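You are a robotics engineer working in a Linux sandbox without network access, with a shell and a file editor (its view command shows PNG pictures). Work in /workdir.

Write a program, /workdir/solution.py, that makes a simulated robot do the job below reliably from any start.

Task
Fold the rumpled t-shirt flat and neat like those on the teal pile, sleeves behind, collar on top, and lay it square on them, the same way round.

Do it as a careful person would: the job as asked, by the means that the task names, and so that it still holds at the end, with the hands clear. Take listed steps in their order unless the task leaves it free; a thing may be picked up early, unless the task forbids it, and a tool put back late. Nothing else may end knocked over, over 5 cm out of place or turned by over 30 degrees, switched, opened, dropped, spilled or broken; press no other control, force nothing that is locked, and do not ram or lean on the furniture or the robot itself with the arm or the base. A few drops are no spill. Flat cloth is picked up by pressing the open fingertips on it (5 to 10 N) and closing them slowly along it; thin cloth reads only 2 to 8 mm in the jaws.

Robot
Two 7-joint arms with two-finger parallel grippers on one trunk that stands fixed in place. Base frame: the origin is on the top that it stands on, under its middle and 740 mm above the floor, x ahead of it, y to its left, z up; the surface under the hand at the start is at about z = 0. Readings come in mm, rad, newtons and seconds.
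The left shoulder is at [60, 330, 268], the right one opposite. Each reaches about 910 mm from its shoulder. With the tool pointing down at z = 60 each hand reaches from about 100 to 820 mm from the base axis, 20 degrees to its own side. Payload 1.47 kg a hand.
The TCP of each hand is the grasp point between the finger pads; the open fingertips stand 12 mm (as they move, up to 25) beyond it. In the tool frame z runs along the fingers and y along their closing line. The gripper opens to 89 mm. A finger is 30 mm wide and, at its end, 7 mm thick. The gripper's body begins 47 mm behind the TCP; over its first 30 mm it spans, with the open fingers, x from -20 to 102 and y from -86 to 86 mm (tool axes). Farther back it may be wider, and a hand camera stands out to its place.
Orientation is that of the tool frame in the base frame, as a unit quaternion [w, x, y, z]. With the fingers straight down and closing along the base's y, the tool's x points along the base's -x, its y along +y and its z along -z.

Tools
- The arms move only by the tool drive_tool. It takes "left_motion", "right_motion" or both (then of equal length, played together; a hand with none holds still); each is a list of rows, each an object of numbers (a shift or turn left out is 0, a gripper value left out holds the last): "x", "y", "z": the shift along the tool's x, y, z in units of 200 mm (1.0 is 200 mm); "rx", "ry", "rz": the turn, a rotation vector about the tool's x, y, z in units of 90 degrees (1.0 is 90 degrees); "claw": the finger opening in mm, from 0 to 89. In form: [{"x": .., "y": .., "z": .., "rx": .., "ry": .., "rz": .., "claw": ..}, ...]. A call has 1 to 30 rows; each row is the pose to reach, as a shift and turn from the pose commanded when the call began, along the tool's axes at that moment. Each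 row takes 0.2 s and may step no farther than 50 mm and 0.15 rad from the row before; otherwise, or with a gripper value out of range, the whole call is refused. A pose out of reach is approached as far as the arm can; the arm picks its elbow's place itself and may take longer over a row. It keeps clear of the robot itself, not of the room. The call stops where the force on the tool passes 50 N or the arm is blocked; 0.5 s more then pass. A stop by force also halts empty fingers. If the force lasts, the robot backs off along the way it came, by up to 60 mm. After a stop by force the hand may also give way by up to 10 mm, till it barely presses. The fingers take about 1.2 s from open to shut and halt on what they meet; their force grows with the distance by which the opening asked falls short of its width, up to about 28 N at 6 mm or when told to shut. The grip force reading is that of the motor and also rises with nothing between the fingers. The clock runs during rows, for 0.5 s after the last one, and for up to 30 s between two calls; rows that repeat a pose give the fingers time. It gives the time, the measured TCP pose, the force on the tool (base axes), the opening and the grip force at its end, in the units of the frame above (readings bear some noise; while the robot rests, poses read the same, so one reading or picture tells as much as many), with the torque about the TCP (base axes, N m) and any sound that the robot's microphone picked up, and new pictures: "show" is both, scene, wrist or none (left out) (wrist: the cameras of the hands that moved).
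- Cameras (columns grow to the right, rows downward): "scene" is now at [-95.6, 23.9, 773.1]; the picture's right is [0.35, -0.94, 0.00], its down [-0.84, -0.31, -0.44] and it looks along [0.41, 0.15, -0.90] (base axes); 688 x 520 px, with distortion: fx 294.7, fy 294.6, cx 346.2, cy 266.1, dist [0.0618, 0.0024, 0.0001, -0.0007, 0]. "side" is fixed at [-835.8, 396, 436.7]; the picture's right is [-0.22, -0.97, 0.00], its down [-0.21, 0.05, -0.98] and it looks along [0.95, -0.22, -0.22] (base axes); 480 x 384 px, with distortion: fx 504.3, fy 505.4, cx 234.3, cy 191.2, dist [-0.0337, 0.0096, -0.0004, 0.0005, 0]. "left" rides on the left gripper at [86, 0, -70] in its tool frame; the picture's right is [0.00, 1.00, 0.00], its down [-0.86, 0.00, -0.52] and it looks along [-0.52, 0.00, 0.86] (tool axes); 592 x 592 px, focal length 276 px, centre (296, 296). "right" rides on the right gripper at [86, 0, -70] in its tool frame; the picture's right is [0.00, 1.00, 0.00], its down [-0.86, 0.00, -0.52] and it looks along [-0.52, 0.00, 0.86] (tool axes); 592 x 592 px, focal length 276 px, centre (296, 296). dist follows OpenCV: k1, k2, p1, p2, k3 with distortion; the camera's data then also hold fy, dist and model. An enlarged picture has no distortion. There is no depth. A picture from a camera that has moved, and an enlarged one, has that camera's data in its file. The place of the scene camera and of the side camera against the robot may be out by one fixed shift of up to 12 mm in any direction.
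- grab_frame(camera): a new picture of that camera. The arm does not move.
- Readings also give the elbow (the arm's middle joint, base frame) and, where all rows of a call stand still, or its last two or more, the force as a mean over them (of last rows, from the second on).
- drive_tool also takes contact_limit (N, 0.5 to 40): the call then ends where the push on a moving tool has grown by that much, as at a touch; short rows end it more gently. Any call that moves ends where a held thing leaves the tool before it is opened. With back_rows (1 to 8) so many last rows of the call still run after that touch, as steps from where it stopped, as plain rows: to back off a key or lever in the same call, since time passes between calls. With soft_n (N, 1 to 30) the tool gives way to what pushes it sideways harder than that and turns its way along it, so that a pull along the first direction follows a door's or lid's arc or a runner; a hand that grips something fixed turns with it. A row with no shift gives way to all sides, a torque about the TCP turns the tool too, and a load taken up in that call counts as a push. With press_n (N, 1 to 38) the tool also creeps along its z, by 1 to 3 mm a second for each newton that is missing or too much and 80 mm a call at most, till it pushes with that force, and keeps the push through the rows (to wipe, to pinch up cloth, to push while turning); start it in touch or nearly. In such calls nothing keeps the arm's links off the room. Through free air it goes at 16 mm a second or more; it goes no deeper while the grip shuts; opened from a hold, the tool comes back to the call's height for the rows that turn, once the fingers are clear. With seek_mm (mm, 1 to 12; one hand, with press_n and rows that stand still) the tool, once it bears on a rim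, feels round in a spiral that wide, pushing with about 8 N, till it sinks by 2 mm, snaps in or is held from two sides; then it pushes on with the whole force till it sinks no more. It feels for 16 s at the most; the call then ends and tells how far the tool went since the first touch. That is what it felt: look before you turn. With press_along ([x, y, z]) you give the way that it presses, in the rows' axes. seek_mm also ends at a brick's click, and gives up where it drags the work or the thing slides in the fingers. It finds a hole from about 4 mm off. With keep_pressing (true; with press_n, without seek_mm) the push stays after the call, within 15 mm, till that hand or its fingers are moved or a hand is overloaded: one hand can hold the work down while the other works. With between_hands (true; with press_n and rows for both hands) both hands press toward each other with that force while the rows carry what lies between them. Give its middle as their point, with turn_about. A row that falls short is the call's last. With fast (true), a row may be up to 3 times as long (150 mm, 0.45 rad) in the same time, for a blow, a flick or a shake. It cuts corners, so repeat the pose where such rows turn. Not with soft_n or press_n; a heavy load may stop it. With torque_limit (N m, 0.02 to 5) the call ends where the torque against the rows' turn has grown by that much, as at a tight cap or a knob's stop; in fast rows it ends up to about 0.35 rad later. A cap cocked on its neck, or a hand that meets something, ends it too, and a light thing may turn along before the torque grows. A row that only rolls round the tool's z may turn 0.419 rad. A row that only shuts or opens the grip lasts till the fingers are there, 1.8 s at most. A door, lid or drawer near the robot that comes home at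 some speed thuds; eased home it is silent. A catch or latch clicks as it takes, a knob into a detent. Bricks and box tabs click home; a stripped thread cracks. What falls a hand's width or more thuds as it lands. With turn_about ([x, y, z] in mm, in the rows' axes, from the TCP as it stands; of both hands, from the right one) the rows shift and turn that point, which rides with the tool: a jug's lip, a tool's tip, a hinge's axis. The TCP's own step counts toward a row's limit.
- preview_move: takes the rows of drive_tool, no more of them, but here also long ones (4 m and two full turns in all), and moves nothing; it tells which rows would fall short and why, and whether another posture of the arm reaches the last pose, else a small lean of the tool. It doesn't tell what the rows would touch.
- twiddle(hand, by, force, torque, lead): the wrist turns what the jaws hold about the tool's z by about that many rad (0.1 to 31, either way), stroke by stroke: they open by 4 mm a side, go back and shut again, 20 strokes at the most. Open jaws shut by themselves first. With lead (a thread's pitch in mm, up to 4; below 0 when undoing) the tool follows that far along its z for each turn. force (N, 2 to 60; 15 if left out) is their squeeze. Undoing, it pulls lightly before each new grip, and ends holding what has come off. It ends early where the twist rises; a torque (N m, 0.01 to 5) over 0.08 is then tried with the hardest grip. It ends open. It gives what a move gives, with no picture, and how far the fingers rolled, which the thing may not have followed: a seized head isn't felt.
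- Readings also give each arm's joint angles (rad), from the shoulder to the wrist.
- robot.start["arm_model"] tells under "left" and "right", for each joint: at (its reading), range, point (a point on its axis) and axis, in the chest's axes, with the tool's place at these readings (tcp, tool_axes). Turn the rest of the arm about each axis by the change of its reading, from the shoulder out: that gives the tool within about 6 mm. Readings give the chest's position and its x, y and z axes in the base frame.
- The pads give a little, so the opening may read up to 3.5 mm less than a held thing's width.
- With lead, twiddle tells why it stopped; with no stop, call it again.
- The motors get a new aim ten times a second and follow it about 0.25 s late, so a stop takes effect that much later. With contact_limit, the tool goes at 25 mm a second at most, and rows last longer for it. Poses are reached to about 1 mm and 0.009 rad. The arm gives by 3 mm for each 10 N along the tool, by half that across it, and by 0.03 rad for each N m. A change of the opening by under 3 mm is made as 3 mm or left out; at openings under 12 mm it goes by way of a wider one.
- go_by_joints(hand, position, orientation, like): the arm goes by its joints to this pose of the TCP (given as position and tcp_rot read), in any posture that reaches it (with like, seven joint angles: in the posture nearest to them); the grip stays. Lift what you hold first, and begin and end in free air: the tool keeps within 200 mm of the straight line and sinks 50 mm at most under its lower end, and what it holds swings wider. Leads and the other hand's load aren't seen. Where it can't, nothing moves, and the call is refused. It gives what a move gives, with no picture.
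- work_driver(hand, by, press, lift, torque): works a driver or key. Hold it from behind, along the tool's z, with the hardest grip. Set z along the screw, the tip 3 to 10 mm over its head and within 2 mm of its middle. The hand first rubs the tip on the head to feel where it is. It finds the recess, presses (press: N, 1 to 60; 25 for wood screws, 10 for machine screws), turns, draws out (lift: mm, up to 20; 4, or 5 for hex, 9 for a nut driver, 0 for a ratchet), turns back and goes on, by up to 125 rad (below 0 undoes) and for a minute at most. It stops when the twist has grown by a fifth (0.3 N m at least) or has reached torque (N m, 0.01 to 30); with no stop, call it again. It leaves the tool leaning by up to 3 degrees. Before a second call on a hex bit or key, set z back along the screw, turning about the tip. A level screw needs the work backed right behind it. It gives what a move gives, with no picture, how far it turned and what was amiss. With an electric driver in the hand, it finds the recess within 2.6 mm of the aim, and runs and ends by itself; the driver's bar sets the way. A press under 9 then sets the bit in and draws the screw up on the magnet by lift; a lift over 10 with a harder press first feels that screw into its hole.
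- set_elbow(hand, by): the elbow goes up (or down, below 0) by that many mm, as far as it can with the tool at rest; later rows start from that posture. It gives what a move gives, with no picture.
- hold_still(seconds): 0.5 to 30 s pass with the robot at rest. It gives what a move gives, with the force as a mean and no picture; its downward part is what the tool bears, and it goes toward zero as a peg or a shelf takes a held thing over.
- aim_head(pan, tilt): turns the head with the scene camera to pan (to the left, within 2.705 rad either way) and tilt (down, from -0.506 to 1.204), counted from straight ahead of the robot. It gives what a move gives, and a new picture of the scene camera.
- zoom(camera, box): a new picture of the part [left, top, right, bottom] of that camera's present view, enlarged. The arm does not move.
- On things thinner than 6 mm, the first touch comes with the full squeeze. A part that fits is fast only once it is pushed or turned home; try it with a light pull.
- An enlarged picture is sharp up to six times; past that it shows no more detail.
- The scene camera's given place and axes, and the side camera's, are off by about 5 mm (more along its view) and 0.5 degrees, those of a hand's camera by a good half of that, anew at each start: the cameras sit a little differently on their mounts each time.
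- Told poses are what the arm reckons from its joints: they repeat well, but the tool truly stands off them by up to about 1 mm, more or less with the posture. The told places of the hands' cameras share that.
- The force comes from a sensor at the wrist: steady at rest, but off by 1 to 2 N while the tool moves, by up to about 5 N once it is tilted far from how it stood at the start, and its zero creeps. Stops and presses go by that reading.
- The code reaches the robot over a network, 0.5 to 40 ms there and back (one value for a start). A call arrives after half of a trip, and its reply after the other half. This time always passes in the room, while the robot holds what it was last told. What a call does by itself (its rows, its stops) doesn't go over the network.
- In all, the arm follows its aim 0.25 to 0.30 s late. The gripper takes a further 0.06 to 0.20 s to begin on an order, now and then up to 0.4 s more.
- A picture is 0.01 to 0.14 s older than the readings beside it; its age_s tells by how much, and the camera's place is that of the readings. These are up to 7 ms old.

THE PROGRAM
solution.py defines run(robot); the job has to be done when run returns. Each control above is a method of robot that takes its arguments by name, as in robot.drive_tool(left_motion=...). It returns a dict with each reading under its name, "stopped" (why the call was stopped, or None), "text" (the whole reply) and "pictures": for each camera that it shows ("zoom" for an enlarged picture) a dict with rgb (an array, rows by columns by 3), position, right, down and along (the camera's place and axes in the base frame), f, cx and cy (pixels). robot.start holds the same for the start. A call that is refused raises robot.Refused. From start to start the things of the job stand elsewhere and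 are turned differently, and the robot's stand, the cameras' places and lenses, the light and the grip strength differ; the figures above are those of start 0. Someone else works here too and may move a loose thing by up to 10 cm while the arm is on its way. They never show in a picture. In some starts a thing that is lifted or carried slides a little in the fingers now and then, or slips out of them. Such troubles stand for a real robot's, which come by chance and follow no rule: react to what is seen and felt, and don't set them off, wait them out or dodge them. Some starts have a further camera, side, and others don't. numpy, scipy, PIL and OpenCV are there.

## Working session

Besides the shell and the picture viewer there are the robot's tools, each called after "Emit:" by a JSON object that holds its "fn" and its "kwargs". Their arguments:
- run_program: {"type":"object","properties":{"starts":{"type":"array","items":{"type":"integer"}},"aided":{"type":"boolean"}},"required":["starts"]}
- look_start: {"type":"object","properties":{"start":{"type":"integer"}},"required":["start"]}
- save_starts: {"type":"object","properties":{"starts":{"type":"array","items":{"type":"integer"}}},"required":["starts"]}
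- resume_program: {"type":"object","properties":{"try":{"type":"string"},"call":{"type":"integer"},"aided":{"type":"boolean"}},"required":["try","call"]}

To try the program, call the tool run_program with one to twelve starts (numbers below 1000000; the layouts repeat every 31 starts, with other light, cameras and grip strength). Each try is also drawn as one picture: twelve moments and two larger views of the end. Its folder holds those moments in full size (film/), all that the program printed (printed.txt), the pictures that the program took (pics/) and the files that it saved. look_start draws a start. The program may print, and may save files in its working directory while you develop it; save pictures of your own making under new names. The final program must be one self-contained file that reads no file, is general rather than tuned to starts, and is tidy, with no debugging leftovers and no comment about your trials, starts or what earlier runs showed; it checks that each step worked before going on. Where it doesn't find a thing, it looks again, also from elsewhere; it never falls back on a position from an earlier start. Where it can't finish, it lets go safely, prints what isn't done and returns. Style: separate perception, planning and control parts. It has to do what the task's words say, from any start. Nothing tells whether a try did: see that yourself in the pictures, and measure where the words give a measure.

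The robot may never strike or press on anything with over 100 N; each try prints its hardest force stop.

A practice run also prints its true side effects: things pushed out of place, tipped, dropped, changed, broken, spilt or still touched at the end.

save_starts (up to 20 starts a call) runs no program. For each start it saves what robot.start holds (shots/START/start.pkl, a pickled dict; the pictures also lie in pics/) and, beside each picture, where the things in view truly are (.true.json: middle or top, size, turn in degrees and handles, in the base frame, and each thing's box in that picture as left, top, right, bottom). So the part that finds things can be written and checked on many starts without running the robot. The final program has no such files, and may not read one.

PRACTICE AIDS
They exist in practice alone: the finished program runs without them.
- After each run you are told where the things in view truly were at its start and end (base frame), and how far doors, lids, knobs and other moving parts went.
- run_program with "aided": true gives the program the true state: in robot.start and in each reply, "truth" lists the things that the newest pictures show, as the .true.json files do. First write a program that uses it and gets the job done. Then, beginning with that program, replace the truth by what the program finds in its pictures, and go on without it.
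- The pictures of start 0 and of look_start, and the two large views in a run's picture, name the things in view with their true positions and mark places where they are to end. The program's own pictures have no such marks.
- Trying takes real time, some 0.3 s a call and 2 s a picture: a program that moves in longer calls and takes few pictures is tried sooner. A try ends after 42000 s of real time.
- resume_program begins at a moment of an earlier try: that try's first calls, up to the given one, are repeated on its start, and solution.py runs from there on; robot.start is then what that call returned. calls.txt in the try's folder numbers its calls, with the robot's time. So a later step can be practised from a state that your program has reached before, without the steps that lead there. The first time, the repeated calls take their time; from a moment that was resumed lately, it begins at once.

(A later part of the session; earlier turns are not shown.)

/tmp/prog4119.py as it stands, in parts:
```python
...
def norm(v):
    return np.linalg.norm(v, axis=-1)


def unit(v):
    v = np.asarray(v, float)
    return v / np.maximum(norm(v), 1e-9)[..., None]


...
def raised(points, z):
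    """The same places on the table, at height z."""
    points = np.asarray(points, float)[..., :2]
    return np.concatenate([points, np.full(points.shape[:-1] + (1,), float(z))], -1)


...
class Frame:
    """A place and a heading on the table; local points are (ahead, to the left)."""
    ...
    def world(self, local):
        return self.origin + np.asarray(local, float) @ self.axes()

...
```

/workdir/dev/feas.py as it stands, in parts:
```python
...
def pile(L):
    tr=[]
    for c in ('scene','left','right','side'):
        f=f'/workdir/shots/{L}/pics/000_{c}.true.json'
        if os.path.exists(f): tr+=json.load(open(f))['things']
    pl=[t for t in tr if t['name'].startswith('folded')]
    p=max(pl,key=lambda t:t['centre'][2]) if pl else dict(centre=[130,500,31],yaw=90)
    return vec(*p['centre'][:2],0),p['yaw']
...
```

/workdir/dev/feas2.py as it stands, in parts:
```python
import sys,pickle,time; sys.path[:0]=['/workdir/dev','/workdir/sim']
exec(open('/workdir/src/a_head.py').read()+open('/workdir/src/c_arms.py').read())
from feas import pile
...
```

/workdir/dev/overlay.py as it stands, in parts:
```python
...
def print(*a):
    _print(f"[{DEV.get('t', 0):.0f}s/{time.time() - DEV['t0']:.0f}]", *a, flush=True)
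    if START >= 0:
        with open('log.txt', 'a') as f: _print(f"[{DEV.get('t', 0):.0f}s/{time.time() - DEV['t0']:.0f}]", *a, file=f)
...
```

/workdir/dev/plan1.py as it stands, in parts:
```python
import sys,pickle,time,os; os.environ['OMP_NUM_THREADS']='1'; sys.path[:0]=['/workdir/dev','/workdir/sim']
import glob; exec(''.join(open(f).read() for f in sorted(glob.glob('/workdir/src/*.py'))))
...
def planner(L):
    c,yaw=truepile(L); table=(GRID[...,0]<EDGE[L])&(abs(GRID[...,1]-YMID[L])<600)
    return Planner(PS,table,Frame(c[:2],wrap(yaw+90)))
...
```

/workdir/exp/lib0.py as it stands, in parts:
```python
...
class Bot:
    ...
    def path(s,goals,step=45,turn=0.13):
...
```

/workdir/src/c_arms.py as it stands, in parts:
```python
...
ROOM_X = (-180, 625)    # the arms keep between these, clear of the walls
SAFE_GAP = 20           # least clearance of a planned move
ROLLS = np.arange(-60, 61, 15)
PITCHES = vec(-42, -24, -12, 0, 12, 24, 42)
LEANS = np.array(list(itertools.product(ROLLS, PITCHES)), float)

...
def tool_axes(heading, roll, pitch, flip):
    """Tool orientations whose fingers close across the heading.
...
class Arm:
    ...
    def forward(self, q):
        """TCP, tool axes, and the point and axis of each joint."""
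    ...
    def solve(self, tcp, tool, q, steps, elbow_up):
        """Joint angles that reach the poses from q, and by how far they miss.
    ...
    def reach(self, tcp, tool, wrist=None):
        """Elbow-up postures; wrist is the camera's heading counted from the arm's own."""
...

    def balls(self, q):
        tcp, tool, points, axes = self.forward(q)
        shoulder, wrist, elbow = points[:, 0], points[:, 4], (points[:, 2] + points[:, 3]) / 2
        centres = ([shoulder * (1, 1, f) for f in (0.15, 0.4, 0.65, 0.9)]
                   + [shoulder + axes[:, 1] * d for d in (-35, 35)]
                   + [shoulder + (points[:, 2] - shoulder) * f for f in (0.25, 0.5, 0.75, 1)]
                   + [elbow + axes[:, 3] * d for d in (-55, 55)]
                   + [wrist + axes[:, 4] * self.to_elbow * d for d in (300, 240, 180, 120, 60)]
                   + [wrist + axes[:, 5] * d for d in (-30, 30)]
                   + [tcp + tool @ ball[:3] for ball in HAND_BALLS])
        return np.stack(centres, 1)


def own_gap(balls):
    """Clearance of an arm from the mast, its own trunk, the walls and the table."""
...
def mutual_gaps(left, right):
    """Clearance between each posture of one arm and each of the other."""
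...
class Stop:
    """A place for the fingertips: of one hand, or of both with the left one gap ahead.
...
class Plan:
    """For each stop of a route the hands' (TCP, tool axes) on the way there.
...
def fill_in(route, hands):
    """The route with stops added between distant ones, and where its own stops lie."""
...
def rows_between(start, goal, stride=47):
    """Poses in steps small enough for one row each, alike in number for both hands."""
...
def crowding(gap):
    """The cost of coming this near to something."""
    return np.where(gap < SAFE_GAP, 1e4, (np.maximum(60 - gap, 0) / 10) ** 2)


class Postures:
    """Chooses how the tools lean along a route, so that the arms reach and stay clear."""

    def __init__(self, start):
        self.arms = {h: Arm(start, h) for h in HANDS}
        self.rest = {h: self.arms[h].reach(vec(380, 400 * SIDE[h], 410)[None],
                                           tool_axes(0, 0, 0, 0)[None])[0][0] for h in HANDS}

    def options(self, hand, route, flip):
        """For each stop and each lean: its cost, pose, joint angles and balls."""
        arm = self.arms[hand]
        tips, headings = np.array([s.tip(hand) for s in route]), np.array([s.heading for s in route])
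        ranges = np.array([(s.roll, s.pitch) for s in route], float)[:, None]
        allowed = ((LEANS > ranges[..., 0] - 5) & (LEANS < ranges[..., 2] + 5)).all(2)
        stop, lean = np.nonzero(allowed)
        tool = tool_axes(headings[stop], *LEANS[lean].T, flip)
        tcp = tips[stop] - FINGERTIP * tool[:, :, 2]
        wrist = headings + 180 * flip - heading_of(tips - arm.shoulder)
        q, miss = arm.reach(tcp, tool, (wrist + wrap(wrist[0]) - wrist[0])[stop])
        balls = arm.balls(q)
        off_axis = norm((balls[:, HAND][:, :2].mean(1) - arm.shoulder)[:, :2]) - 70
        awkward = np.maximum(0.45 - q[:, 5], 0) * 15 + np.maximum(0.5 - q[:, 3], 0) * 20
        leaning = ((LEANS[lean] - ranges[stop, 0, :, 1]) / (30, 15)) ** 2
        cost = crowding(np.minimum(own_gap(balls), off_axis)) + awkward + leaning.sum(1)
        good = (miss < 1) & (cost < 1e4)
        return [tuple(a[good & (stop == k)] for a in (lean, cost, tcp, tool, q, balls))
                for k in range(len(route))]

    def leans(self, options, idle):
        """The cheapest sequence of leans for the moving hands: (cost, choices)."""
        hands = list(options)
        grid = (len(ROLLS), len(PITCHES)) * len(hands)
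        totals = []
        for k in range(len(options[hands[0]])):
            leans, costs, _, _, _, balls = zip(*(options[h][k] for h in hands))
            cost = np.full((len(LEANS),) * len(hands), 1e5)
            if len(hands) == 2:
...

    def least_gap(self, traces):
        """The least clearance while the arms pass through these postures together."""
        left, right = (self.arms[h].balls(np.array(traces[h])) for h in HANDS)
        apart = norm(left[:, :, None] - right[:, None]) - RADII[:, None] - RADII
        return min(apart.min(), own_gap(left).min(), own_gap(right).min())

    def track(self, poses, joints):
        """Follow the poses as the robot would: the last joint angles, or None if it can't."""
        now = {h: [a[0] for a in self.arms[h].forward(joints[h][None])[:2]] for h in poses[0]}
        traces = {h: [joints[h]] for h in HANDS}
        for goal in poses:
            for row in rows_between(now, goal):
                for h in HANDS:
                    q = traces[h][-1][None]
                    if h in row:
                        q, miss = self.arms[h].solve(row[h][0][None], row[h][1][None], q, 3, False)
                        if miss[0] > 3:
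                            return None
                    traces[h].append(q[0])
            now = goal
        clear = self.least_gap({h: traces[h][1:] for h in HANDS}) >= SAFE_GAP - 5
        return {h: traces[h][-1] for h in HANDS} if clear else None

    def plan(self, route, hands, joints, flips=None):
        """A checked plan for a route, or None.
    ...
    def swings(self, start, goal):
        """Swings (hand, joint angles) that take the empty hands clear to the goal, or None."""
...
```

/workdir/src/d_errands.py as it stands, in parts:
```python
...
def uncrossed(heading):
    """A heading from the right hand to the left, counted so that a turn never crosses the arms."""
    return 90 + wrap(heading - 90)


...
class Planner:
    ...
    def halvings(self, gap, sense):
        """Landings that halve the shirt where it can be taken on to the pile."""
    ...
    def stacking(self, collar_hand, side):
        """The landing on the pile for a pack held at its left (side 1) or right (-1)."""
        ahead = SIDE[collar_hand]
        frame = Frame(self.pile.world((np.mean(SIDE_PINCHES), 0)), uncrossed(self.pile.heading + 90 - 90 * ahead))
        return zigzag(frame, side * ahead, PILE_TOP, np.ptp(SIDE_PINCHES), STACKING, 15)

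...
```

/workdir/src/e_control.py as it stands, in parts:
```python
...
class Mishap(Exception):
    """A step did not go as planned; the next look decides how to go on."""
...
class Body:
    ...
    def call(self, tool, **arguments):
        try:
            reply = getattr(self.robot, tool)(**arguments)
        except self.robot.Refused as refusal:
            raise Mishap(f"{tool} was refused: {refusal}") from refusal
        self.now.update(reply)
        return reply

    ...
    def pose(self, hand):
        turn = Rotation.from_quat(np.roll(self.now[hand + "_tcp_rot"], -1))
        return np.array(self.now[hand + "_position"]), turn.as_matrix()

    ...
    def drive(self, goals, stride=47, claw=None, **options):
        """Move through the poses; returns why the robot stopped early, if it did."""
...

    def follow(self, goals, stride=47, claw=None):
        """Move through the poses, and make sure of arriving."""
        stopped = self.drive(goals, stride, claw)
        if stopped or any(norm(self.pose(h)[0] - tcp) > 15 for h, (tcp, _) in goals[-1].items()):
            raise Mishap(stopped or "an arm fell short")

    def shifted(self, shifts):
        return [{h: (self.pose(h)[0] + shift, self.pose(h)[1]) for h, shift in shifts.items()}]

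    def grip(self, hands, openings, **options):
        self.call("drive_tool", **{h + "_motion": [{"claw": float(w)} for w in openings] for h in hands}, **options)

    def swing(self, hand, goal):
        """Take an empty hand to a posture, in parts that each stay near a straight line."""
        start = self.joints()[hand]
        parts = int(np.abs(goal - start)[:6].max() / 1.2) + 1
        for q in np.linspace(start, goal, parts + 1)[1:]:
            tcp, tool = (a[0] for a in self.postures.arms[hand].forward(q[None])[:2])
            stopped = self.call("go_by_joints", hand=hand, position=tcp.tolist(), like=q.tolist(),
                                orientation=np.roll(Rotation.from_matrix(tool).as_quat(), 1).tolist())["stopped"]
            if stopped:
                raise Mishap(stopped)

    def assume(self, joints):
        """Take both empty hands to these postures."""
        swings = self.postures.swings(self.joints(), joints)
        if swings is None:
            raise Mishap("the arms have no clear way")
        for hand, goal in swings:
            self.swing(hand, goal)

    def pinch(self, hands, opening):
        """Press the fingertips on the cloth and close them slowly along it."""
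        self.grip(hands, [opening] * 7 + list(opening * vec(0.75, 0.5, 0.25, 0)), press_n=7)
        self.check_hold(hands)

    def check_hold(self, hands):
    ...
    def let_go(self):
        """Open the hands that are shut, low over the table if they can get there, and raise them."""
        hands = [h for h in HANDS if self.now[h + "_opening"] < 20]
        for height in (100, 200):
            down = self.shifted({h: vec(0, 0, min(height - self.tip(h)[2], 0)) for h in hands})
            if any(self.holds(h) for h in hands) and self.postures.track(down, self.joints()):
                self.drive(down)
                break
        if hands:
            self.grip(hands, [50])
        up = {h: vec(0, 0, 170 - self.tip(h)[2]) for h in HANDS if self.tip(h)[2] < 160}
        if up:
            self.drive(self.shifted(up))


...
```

```bash
cd /workdir; cat > /tmp/t.py <<'E'
import sys; sys.path.insert(0,'/workdir/dev'); from plan1 import *
L=int(sys.argv[1]); P=planner(L)
_t=PS.track
def track(poses,j):
    r=_t(poses,j)
    if r is None:
        for k in range(2,len(poses)+1):
            if _t(poses[:k],j) is None: print('   track fails at',k-1,{h:(poses[k-1][h][0].round().tolist()) for h in HANDS}, {h:v.round(2).tolist() for h,v in (_t(poses[:k-1],j) or {}).items()} if k>2 else ''); break
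    return r
PS.track=track
for psi in (0,180):
  pack=Frame(vec(*eval(sys.argv[2])),psi)
  for hand,side in P.sides:
    pinch = Stop(raised(pack.world((np.mean(SIDE_PINCHES), side * SIDE_LINE)), 0), uncrossed(pack.heading + 90 - 90 * SIDE[hand]), np.ptp(SIDE_PINCHES), (0, 0, 0), LEVEL)
    above = replace(pinch, centre=pinch.centre + (0, 0, 170), gap=240); pick = [above] + [replace(pinch, centre=pinch.centre + (0, 0, z)) for z in (70, 15)]
    landing=P.stacking(hand,side); hover=landing[0]; lift=replace(hover, centre=raised(pinch.centre, 330), heading=pinch.heading)
    print('==',psi,hand,side,pinch.centre,pinch.heading,hover.heading); why(pick+[lift]+landing); p=PS.plan(pick+[lift]+landing,HANDS,PS.rest); print('PLAN',bool(p), p and [PS.swings(e,PS.rest) is not None for e in (p.first,p.last)])
E
python /tmp/t.py 3 320,-260
```

```text
== 0 left 1 [ 311. -165.    0.] 0 188.0
marks [0, 1, 2, 5, 12, 13, 15, 17, 19, 20, 22]
('left', 0) [5, 5, 5, 14, 20, 26, 30, 33, 36, 28, 12, 2, 0, 0, 0, 0, 0, 1, 0, 0, 0, 0, 1]
('left', 1) [5, 5, 5, 14, 20, 22, 28, 34, 42, 45, 42, 37, 34, 33, 23, 20, 22, 27, 23, 15, 15, 25, 47]
('right', 0) [3, 3, 3, 10, 15, 25, 31, 35, 36, 36, 31, 30, 27, 26, 22, 17, 20, 27, 16, 6, 6, 15, 36]
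('right', 1) [3, 3, 3, 9, 14, 24, 22, 14, 3, 0, 0, 0, 0, 0, 0, 0, 0, 0, 0, 1, 2, 1, 4]
0 0 [178, 38, 38, 86, 100, 113, 120, 129, 129, 120, 123, 114, None, None, None, None, None, 73, None, None, None, None, 118] 
0 1 [207, 71, 71, 126, 126, 127, 127, 128, 121, None, None, None, None, None, None, None, None, None, None, None, None, None, 125] 
1 0 [124, -11, -11, 34, 54, 79, 120, 129, 129, 129, 120, 106, 120, 120, 79, 75, 79, 85, 82, 54, 54, 102, 224] inf
1 1 [178, 17, 17, 86, 100, 108, 120, 128, 121, None, None, None, None, None, None, None, None, None, None, 100, 100, 164, 250] 
PLAN False None
== 0 right 1 [ 311. -165.    0.] 180 8.0
marks [0, 1, 2, 5, 11, 12, 14, 16, 18, 19, 21]
('left', 0) [5, 5, 5, 15, 24, 26, 31, 20, 4, 0, 0, 0, 1, 5, 11, 8, 6, 0, 0, 0, 0, 4]
('left', 1) [5, 5, 5, 15, 24, 30, 40, 45, 45, 34, 29, 32, 32, 26, 20, 23, 29, 25, 15, 15, 25, 41]
('right', 0) [5, 5, 5, 12, 17, 27, 28, 27, 36, 43, 40, 37, 38, 34, 29, 34, 40, 25, 15, 13, 24, 54]
('right', 1) [5, 5, 5, 15, 22, 36, 30, 27, 32, 24, 6, 0, 0, 2, 4, 5, 8, 4, 8, 4, 4, 6]
0 0 [69, 73, 66, 86, 100, 120, 120, 128, 125, None, None, None, 129, 129, 78, 115, 129, None, None, None, None, 223] 
0 1 [69, 96, 96, 110, 122, 129, 128, 128, 125, None, None, None, None, 125, 89, 123, 125, None, None, None, None, 236] 
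1 0 [72, 26, 26, 34, 54, 120, 128, 128, 129, 128, 106, 128, 128, 120, 83, 106, 120, 106, 54, 54, 120, 218] 175.3106702335243
1 1 [81, 73, 66, 100, 113, 129, 129, 128, 129, 120, 116, None, None, 113, 91, 104, 113, 104, 74, 74, 155, 214] 
   track fails at 11 {'left': [367.0, 68.0, 451.0], 'right': [219.0, 29.0, 448.0]} {'left': [2.04, -0.86, -0.82, 1.89, -0.5, 1.55, -1.29], 'right': [0.31, -0.5, 0.22, 1.99, 0.63, 1.69, -0.08]}
PLAN False None
== 0 right -1 [ 311. -355.    0.] 180 8.0
marks [0, 1, 2, 5, 11, 12, 14, 16, 18, 19, 21]
('left', 0) [3, 3, 4, 8, 11, 16, 20, 23, 5, 0, 0, 9, 7, 4, 1, 3, 6, 7, 10, 10, 10, 17]
('left', 1) [3, 3, 4, 8, 11, 18, 27, 45, 45, 34, 27, 24, 25, 29, 35, 32, 29, 11, 0, 0, 7, 26]
('right', 0) [0, 0, 1, 4, 7, 17, 4, 0, 1, 23, 38, 22, 24, 36, 43, 42, 37, 22, 8, 4, 16, 39]
('right', 1) [5, 4, 5, 12, 17, 35, 30, 24, 31, 22, 4, 0, 0, 1, 4, 7, 8, 0, 0, 0, 0, 5]
0 0 [None, None, -18, 31, 53, 83, 128, None, 8, None, None, 123, 128, 129, 128, 129, 128, 85, 27, 23, 56, 58] 
0 1 [-24, 13, 29, 38, 56, 83, 128, 126, 129, None, None, None, None, 96, 125, 125, 125, None, None, None, None, 58] 
1 0 [None, None, -36, 24, 57, 94, 129, None, 40, 128, 120, 115, 120, 120, 106, 120, 93, 34, None, None, 38, 66] 
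1 1 [22, 38, 38, 49, 57, 94, 129, 113, 129, 113, 113, None, None, 70, 113, 113, 113, None, None, None, None, 66] 
PLAN False None
== 180 left 1 [ 329. -355.    0.] 180 188.0
marks [0, 1, 2, 5, 9, 10, 12, 14, 16, 17, 19]
('left', 0) [3, 3, 3, 8, 11, 16, 21, 27, 36, 33, 33, 23, 18, 21, 26, 23, 12, 15, 25, 45]
('left', 1) [3, 3, 3, 8, 11, 18, 23, 28, 37, 34, 33, 23, 20, 22, 27, 23, 15, 15, 25, 47]
('right', 0) [0, 1, 1, 5, 9, 18, 11, 6, 3, 0, 0, 5, 5, 7, 10, 5, 10, 8, 5, 11]
('right', 1) [5, 5, 5, 14, 19, 37, 36, 38, 38, 31, 31, 27, 24, 29, 36, 25, 15, 15, 25, 48]
0 0 [None, -29, -19, 31, 62, 83, 119, 129, 129, None, None, 113, 108, 108, 113, 108, 74, 100, 164, 237] 
0 1 [-7, 30, 32, 52, 68, 91, 120, 129, 129, 128, 128, 127, 126, 126, 127, 126, 121, 126, 186, 250] inf
1 0 [None, -29, -21, 34, 60, 96, 122, 129, 129, None, None, 106, 79, 79, 106, 79, 54, 54, 142, 237] 
1 1 [29, 38, 38, 49, 64, 96, 123, 129, 129, 128, 128, 113, 108, 108, 113, 108, 100, 100, 164, 250] 89.36976407502955
PLAN True [False, True]
== 180 right 1 [ 329. -355.    0.] 0 8.0
marks [0, 1, 2, 5, 9, 10, 12, 14, 16, 17, 19]
('left', 0) [0, 1, 1, 3, 6, 13, 19, 24, 32, 34, 35, 32, 31, 32, 39, 25, 15, 15, 25, 53]
('left', 1) [0, 1, 1, 3, 6, 13, 15, 21, 29, 32, 32, 26, 20, 23, 29, 25, 15, 15, 25, 41]
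('right', 0) [0, 2, 2, 4, 7, 29, 26, 29, 35, 37, 38, 34, 29, 34, 40, 25, 15, 13, 24, 54]
('right', 1) [0, 0, 0, 2, 3, 15, 7, 2, 1, 0, 0, 2, 4, 5, 8, 4, 8, 4, 4, 6]
0 0 [None, -65, -65, -5, 22, 129, 122, 113, 128, 129, 129, 129, 85, 115, 129, 113, 100, 100, 161, 223] 
0 1 [None, None, None, 30, 74, 129, 125, 96, 96, None, None, 125, 92, 123, 125, 123, 121, 121, 182, 240] 
1 0 [None, -65, -65, -5, 22, 129, 115, 79, 120, 128, 128, 120, 83, 106, 120, 106, 54, 54, 120, 218] 
1 1 [None, None, None, -5, 56, 129, 125, 86, 86, None, None, 113, 91, 104, 113, 104, 74, 74, 155, 214] 
PLAN False None
== 180 right -1 [ 329. -165.    0.] 0 8.0
marks [0, 1, 2, 5, 9, 10, 12, 14, 16, 17, 19]
('left', 0) [4, 5, 5, 14, 19, 25, 33, 38, 34, 32, 32, 34, 44, 41, 39, 21, 11, 10, 17, 43]
('left', 1) [4, 5, 5, 14, 19, 20, 28, 33, 30, 24, 25, 29, 35, 32, 29, 11, 0, 0, 7, 26]
('right', 0) [3, 4, 3, 10, 14, 27, 34, 40, 29, 22, 24, 37, 44, 43, 40, 22, 8, 4, 16, 40]
('right', 1) [3, 4, 3, 9, 13, 24, 32, 38, 28, 22, 23, 33, 37, 36, 34, 22, 8, 4, 16, 34]
0 0 [146, 55, 38, 86, 86, 113, 120, 129, 129, 123, 128, 129, 128, 129, 129, 87, 27, 23, 57, 67] 121.50244084240452
0 1 [199, 101, 71, 126, 126, 127, 127, 129, 129, 120, 126, 129, 128, 129, 129, 98, 29, -6, 43, 62] inf
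1 0 [97, 0, -11, 34, 54, 79, 106, 128, 128, 115, 120, 120, 106, 120, 120, 34, None, None, 38, 66] 
1 1 [152, 49, 17, 86, 86, 108, 113, 128, 128, 104, 120, 120, 113, 120, 120, 86, None, None, 31, 62] 
   track fails at 3 {'left': [410.0, -165.0, 143.0], 'right': [253.0, -159.0, 144.0]} {'left': [0.8, 0.93, 0.06, 1.21, 0.27, 1.31, 0.74], 'right': [0.55, -0.3, 0.19, 2.99, 0.13, 0.44, 0.61]}
PLAN False None
```

```bash
cd /workdir; grep -l set_elbow runs/*/calls.txt | head -3; cat > /tmp/t2.py <<'E'
import sys; sys.path.insert(0,'/workdir/dev'); from plan1 import *
P=planner(3); pack=Frame(vec(320,-260),180); hand,side='left',1
pinch = Stop(raised(pack.world((np.mean(SIDE_PINCHES), side * SIDE_LINE)), 0), uncrossed(pack.heading + 90 - 90 * SIDE[hand]), np.ptp(SIDE_PINCHES), (0, 0, 0), LEVEL)
above = replace(pinch, centre=pinch.centre + (0, 0, 170), gap=240); pick = [above] + [replace(pinch, centre=pinch.centre + (0, 0, z)) for z in (70, 15)]
landing=P.stacking(hand,side); hover=landing[0]; lift=replace(hover, centre=raised(pinch.centre, 330), heading=pinch.heading)
p=PS.plan(pick+[lift]+landing,HANDS,PS.rest); print(p.first,PS.rest)
for h in HANDS:
    o=OTHER[h]
    for other in (p.first[o],PS.rest[o]):
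        tr=np.linspace(p.first[h],PS.rest[h],16); B=PS.arms[h].balls(tr); O=PS.arms[o].balls(other[None])
        print(h,own_gap(B).round(),mutual_gaps(B,O)[:,0].round(),PS.arms[h].forward(tr)[0][:,2].round())
E
python /tmp/t2.py
```

```text
{'left': array([ 1.35681918e+00,  1.09426675e+00,  4.99844824e-10,  4.51462704e-01,
       -2.55795203e-05,  1.59571760e+00,  1.35671833e+00]), 'right': array([-5.68048576e-02, -4.68948256e-02,  1.15252538e-13,  2.16324301e+00,
       -1.23832326e-02,  1.23430010e+00, -5.14624792e-02])} {'left': array([-2.15270213e-01, -4.64150162e-01,  1.92654926e-12,  1.95890393e+00,
       -1.00184563e-04,  1.64669333e+00, -2.15296778e-01]), 'right': array([-2.15496682e-01, -4.64153789e-01, -1.08616261e-12,  1.95890121e+00,
        1.18781347e-04,  1.64676458e+00, -2.15493037e-01])}
left [ 71. 102. 134. 122.  76.  39.  11.  -7. -15. -14.  -4.  13.  37.  66.
  85.  60.] [ 29. -15. -24.  12.  56. 112. 175. 240. 303. 364. 420. 454. 458. 458.
 454. 445.] [195. 225. 254. 281. 307. 330. 351. 370. 386. 399. 408. 415. 419. 419.
 416. 410.]
left [ 71. 102. 134. 122.  76.  39.  11.  -7. -15. -14.  -4.  13.  37.  66.
  85.  60.] [ 48.  48.  31.  68. 131. 192. 258. 317. 370. 420. 435. 440. 439. 434.
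 424. 410.] [195. 225. 254. 281. 307. 330. 351. 370. 386. 399. 408. 415. 419. 419.
 416. 410.]
right [45. 47. 49. 52. 55. 59. 64. 69. 76. 82. 90. 88. 81. 74. 67. 60.] [29. 33. 37. 40. 44. 46. 46. 47. 47. 47. 48. 48. 48. 48. 48. 48.] [194. 210. 225. 240. 255. 270. 285. 300. 314. 329. 343. 357. 371. 384.
 397. 410.]
right [45. 47. 49. 52. 55. 59. 64. 69. 76. 82. 90. 88. 81. 74. 67. 60.] [445. 443. 441. 439. 437. 435. 432. 430. 428. 426. 423. 421. 418. 416.
 413. 410.] [194. 210. 225. 240. 255. 270. 285. 300. 314. 329. 343. 357. 371. 384.
 397. 410.]
```

```bash
cd /workdir; python - <<'E'
s=open('src/c_arms.py').read()
s=s.replace('''    def balls(self, q):''','''    def elbow_sag(self, q):
        """How far the elbow stands aside from its highest place."""
        points = self.forward(q[None])[2][0] - self.shoulder
        return abs(points[3] @ unit(np.cross(points[4], (0, 0, 1))))

    def straightened(self, a, b):
        """Postures from a to b between which the tool keeps near the straight line."""
        tcp, tool = self.forward(np.array([a, (a + b) / 2, b]))[:2]
        between = (tcp[0] + tcp[2]) / 2
        if norm(tcp[1] - between) < 45:
            return [a, b]
        q, miss = self.solve(between[None], tool[1:2], (a + b)[None] / 2, 10, True)
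        return [a, b] if miss[0] > 3 else self.straightened(a, q[0]) + self.straightened(q[0], b)[1:]

    def balls(self, q):''')
a=s.index("    def track(self")
s=s[:a]+'''    def foresee(self, poses, joints):
        """Follow the poses as the robot would, raising an elbow wherever it has sagged.

        Gives for each pose the postures on the way (None if it is missed) and the raised elbows.
        """
        now = {h: [a[0] for a in self.arms[h].forward(joints[h][None])[:2]] for h in poses[0]}
        for goal in poses:
            traces = {h: [joints[h]] for h in HANDS}
            for row in rows_between(now, goal):
                for h in HANDS:
                    q = traces[h][-1][None]
                    if h in row:
                        q, miss = self.arms[h].solve(row[h][0][None], row[h][1][None], q, 3, False)
                        if miss[0] > 3:
                            yield None, []
                            return
                    traces[h].append(q[0])
            sagged = [h for h in goal if self.arms[h].elbow_sag(traces[h][-1]) > MOST_SAG]
            for h in HANDS:
                q = traces[h][-1][None]
                if h in sagged:
                    q = self.arms[h].solve(goal[h][0][None], goal[h][1][None], q, 10, True)[0]
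                traces[h] = traces[h][1:] + [q[0]]
            now, joints = goal, {h: traces[h][-1] for h in HANDS}
            yield traces, sagged

    def track(self, poses, joints):
        """How many of the poses are reached clear of everything, and the joint angles there."""
        for k, (traces, _) in enumerate(self.foresee(poses, joints)):
            if traces is None or self.least_gap(traces) < SAFE_GAP - 5:
                return k, joints
            joints = {h: traces[h][-1] for h in HANDS}
        return len(poses), joints

    def plan(self, route, hands, joints, flips=None):
        """A checked plan for a route, or None.

        With flips the hands go on from the given joint angles with their grip as it is.
        Without, they may start in any posture, and joints only tells of an idle arm.
        """
        route, marks = fill_in(route, hands)
        idle = self.arms[OTHER[hands[0]]].balls(joints[OTHER[hands[0]]][None])
        options = {(h, flip): self.options(h, route, flip)
                   for h in hands for flip in ([flips[h]] if flips else (0, 1))}
        options = {key: value for key, value in options.items() if all(len(o[0]) for o in value)}
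        found = []
        for keys in itertools.product(*([key for key in options if key[0] == h] for h in hands)):
            costs = self.lean_costs({key[0]: options[key] for key in keys}, idle)
            if costs:
                found.append((*cheapest_leans(costs), keys, costs))
        for _ in range(TRIES_PER_ROUTE):
            found = sorted((f for f in found if f[1]), key=lambda f: f[0])
            if not found:
                break
            _, cells, keys, costs = found[0]
            picks = [{key[0]: [a[options[key][k][0] == lean][0] for a in options[key][k][2:5]]
                      for key, lean in zip(keys, cell)} for k, cell in enumerate(cells)]
            poses = [{h: tuple(pick[h][:2]) for h in hands} for pick in picks]
            first = joints if flips else {**joints, **{h: picks[0][h][2] for h in hands}}
            reached, last = self.track(poses, first)
            if reached == len(poses):
                return Plan([poses[a + 1:b + 1] for a, b in zip([-1] + marks, marks)], first, last, dict(keys))
            for k in range(max(reached - 1, 0), reached + 1):
                for axis, lean in enumerate(cells[k]):
                    np.moveaxis(costs[k], axis, 0)[lean] += 15
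            found[0] = (*cheapest_leans(costs), keys, costs)
        return None

    def swing(self, hand, start, goal, other, need):
        """The postures by which an empty hand swings clear to the goal, or None."""
        arm = self.arms[hand]
        for way in (arm.straightened(start, goal), np.linspace(start, goal, 4)):
            trace = np.concatenate([np.linspace(a, b, 8) for a, b in zip(way, way[1:])])
            heights = arm.forward(trace)[0][:, 2]
            if (heights.min() >= min(130, heights[0] - 5, heights[-1] - 5)
                    and self.least_gap({hand: trace, OTHER[hand]: [other]}) >= need):
                return [(hand, q) for q in way[1:] if np.abs(goal - start).max() > 0.02]
        return None

    def swings(self, start, goal):
        """Swings (hand, joint angles) that take both empty hands to the goal, or None."""
        postures = [(start[h], self.rest[h], self.aside[h], goal[h]) for h in HANDS]
        need = min(SAFE_GAP - 5, self.least_gap({h: [start[h]] for h in HANDS}) - 5)
        queue, seen = [((0, 0), [])], {(0, 0)}
        for state, done in queue:
            for target, i in itertools.product((3, 1, 2), (0, 1)):
                after = state[:i] + (target,) + state[i + 1:]
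                if after not in seen:
                    way = self.swing(HANDS[i], postures[i][state[i]], postures[i][target],
                                     postures[1 - i][state[1 - i]], need)
                    if way is not None:
                        if after == (3, 3):
                            return done + way
                        seen.add(after)
                        queue.append((after, done + way))
        return None


'''
a=s.index("    def leans(self"); b=s.index("    def least_gap")
s=s[:a]+'''    @staticmethod
    def lean_costs(options, idle):
        """For each stop the cost of every choice of leans for the moving hands, or None."""
        tables = []
        for at_stop in zip(*options.values()):
            leans, costs, _, _, _, balls = zip(*at_stop)
            table = np.full((len(LEANS),) * len(leans), 1e5)
            if len(leans) == 2:
                table[np.ix_(*leans)] = costs[0][:, None] + costs[1] + crowding(mutual_gaps(*balls))
            else:
                table[leans[0]] = costs[0] + crowding(mutual_gaps(balls[0], idle)[:, 0])
            if table.min() >= 1e4:
                return None
            tables.append(table)
        return tables

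'''+s[b:]
s=s.replace('''class Postures:''','''def cheapest_leans(costs):
    """The cheapest sequence of leans that changes gradually: (cost, choices or None)."""
    grid = (len(ROLLS), len(PITCHES)) * costs[0].ndim
    totals = [costs[0].reshape(grid)]
    for cost in costs[1:]:
        best = totals[-1]
        for axis in range(len(grid)):
            shape = [5 if a == axis else 1 for a in range(len(grid))]
            best = ndimage.grey_erosion(best, structure=-vec(4, 1, 0, 1, 4).reshape(shape),
                                        mode="constant", cval=1e5)
        totals.append(cost.reshape(grid) + best)
    if totals[-1].min() >= 1e4:
        return np.inf, None
    cells, chosen, change = np.moveaxis(np.indices(grid), 0, -1), [], 0
    for total in totals[::-1]:
        index = np.argmin(total + change)
        steps = np.abs(cells - np.unravel_index(index, grid))
        change = np.where(steps.max(-1) > 2, 1e5, (steps ** 2).sum(-1))
        chosen.append(np.unravel_index(index, costs[0].shape))
    return totals[-1].min(), chosen[::-1]


class Postures:''')
a=s.index("        self.rest = {h:"); b=s.index("    def options")
s=s[:a]+'''        self.rest, self.aside = (
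            {h: self.arms[h].reach(vec(x, y * SIDE[h], 410)[None], tool_axes(0, 0, 0, 0)[None])[0][0]
             for h in HANDS} for x, y in ((380, 400), (310, 580)))

'''+s[b:]
s=s.replace("SAFE_GAP = 20           # least clearance of a planned move\n","SAFE_GAP = 20           # least clearance of a planned move\nMOST_SAG = 60           # of an elbow, before it is raised again\nTRIES_PER_ROUTE = 5\n")
s=s.replace("awkward = np.maximum(0.45 - q[:, 5], 0) * 15 + np.maximum(0.5 - q[:, 3], 0) * 20","awkward = np.maximum(np.c_[0.45 - q[:, 5], 0.5 - q[:, 3], q[:, 3] - 2.85], 0) @ (15, 20, 20)")
open('src/c_arms.py','w').write(s)
s=open('src/e_control.py').read()
a=s.index("    def follow(self"); b=s.index("    def shifted")
s=s[:a]+'''    def follow(self, goals, stride=47, claw=None):
        """Move through the poses with the elbows kept up, and make sure of arriving."""
        raises = [sagged for _, sagged in self.postures.foresee(goals, self.joints())]
        count = next((k + 1 for k, sagged in enumerate(raises) if sagged), len(goals))
        stopped = self.drive(goals[:count], stride, claw)
        if stopped or any(norm(self.pose(h)[0] - tcp) > 15 for h, (tcp, _) in goals[count - 1].items()):
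            raise Mishap(stopped or "an arm fell short")
        for hand in goals[0]:
            if self.postures.arms[hand].elbow_sag(self.joints()[hand]) > 0.8 * MOST_SAG:
                self.call("set_elbow", hand=hand, by=150)
        if goals[count:]:
            self.follow(goals[count:], stride, claw)

'''+s[b:]
a=s.index("    def swing(self"); b=s.index("    def pinch")
s=s[:a]+'''    def assume(self, joints):
        """Take both empty hands to these postures."""
        swings = self.postures.swings(self.joints(), joints)
        if swings is None:
            raise Mishap("the arms have no clear way")
        for hand, q in swings:
            tcp, tool = (a[0] for a in self.postures.arms[hand].forward(q[None])[:2])
            stopped = self.call("go_by_joints", hand=hand, position=tcp.tolist(), like=q.tolist(),
                                orientation=np.roll(Rotation.from_matrix(tool).as_quat(), 1).tolist())["stopped"]
            if stopped:
                raise Mishap(stopped)

'''+s[b:]
s=s.replace("self.postures.track(down, self.joints()):","self.postures.track(down, self.joints())[0]:")
open('src/e_control.py','w').write(s)
E
cat > dev/cover.py <<'E'
import sys; sys.path.insert(0,'/workdir/dev'); from plan1 import *
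for L in range(int(sys.argv[1]),31,2):
    P=planner(L); out=[]
    for sense in(1,-1):
        t=time.time(); l=next(P.halvings(250,sense),None) if P.sides else None
        out.append((l and (l[-3].centre.round().tolist(),l[-3].heading),round(time.time()-t)))
    print(L,P.pile.origin,round(P.pile.heading),[h[0]+str(s) for h,s in P.sides],out,flush=True)
E
python dev/cover.py 0 > /tmp/a.log 2>&1 & python dev/cover.py 1 > /tmp/b.log 2>&1; wait; sort -n /tmp/a.log /tmp/b.log
```

```text
0 [239. -53.] 6 ['l1', 'r1', 'r-1'] [(None, 28), (([394.0, 340.0, 12.0], 120), 4)]
1 [ 290. -231.] 2 ['l1', 'r1'] [(([262.0, 264.0, 12.0], 75), 18), (([404.0, 167.0, 12.0], 90), 1)]
2 [318. 348.] -180 ['l1', 'r1'] [(([243.0, -30.0, 12.0], 75), 9), (([404.0, -49.0, 12.0], 90), 2)]
3 [270. 149.] -172 ['l1', 'r1', 'r-1'] [(([206.0, -264.0, 12.0], 105), 2), (([345.0, -323.0, 12.0], 75), 7)]
4 [285. 296.] 174 ['l1', 'r1'] [(([222.0, -108.0, 12.0], 90), 2), (None, 21)]
5 [205. 143.] 167 ['r-1'] [(None, 4), (None, 3)]
6 [206. 101.] -159 ['l1', 'r1'] [(None, 5), (None, 11)]
7 [ 268. -238.] 19 ['l1', 'r1'] [(None, 33), (([404.0, 186.0, 12.0], 90), 1)]
8 [229.  81.] 155 ['l-1', 'r-1'] [(([260.0, -363.0, 12.0], 90), 1), (None, 12)]
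9 [202.  82.] 174 ['r-1'] [(None, 9), (None, 8)]
10 [185. 136.] -177 ['l1'] [(([262.0, -148.0, 12.0], 75), 2), (None, 12)]
11 [195. 499.] 174 [] [(None, 0), (None, 0)]
12 [249. 135.] 152 ['l1', 'l-1', 'r1', 'r-1'] [(([222.0, -304.0, 12.0], 90), 1), (None, 12)]
13 [264. 410.] -162 ['r1'] [(([260.0, -10.0, 12.0], 90), 1), (([404.0, -10.0, 12.0], 90), 1)]
14 [226.  59.] 159 ['l-1', 'r-1'] [(([222.0, -383.0, 12.0], 90), 1), (None, 5)]
15 [229.  46.] -156 ['l1', 'r1', 'r-1'] [(None, 7), (([423.0, -343.0, 12.0], 90), 1)]
16 [259. 118.] -150 ['l1', 'r1'] [(None, 9), (([423.0, -285.0, 12.0], 90), 2)]
17 [283. 148.] 158 ['l1', 'r1'] [(None, 7), (None, 24)]
18 [231. 139.] 164 ['l1', 'r1', 'r-1'] [(([222.0, -285.0, 12.0], 90), 2), (None, 15)]
19 [ 275. -250.] 6 ['l1', 'r1'] [(None, 54), (([404.0, 167.0, 12.0], 90), 1)]
20 [130. 500.] -180 [] [(None, 0), (None, 0)]
21 [225. 112.] -177 ['l1', 'r1'] [(None, 8), (None, 18)]
22 [285. 154.] 178 ['l1', 'r1', 'r-1'] [(([206.0, -264.0, 12.0], 105), 2), (([366.0, -245.0, 12.0], 90), 2)]
23 [226.  33.] 176 ['l1', 'r1', 'r-1'] [(None, 8), (None, 15)]
24 [205. 105.] 170 ['r-1'] [(None, 8), (None, 9)]
25 [272. 210.] -150 ['l1', 'r1'] [(([241.0, -245.0, 12.0], 90), 3), (([423.0, -206.0, 12.0], 90), 2)]
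26 [ 242. -106.] 5 ['l1', 'r1', 'r-1'] [(None, 36), (([477.0, 264.0, 12.0], 105), 5)]
27 [248.  76.] 153 ['l1', 'l-1', 'r1', 'r-1'] [(([260.0, -363.0, 12.0], 90), 1), (None, 14)]
28 [328. 222.] 179 ['l1', 'r1'] [(([243.0, -205.0, 12.0], 105), 2), (([404.0, -186.0, 12.0], 90), 3)]
29 [240. 135.] -167 ['l1', 'r1'] [(([297.0, -226.0, 12.0], 90), 3), (([404.0, -265.0, 12.0], 90), 2)]
30 [265. 497.] -149 [] [(None, 0), (None, 0)]
```

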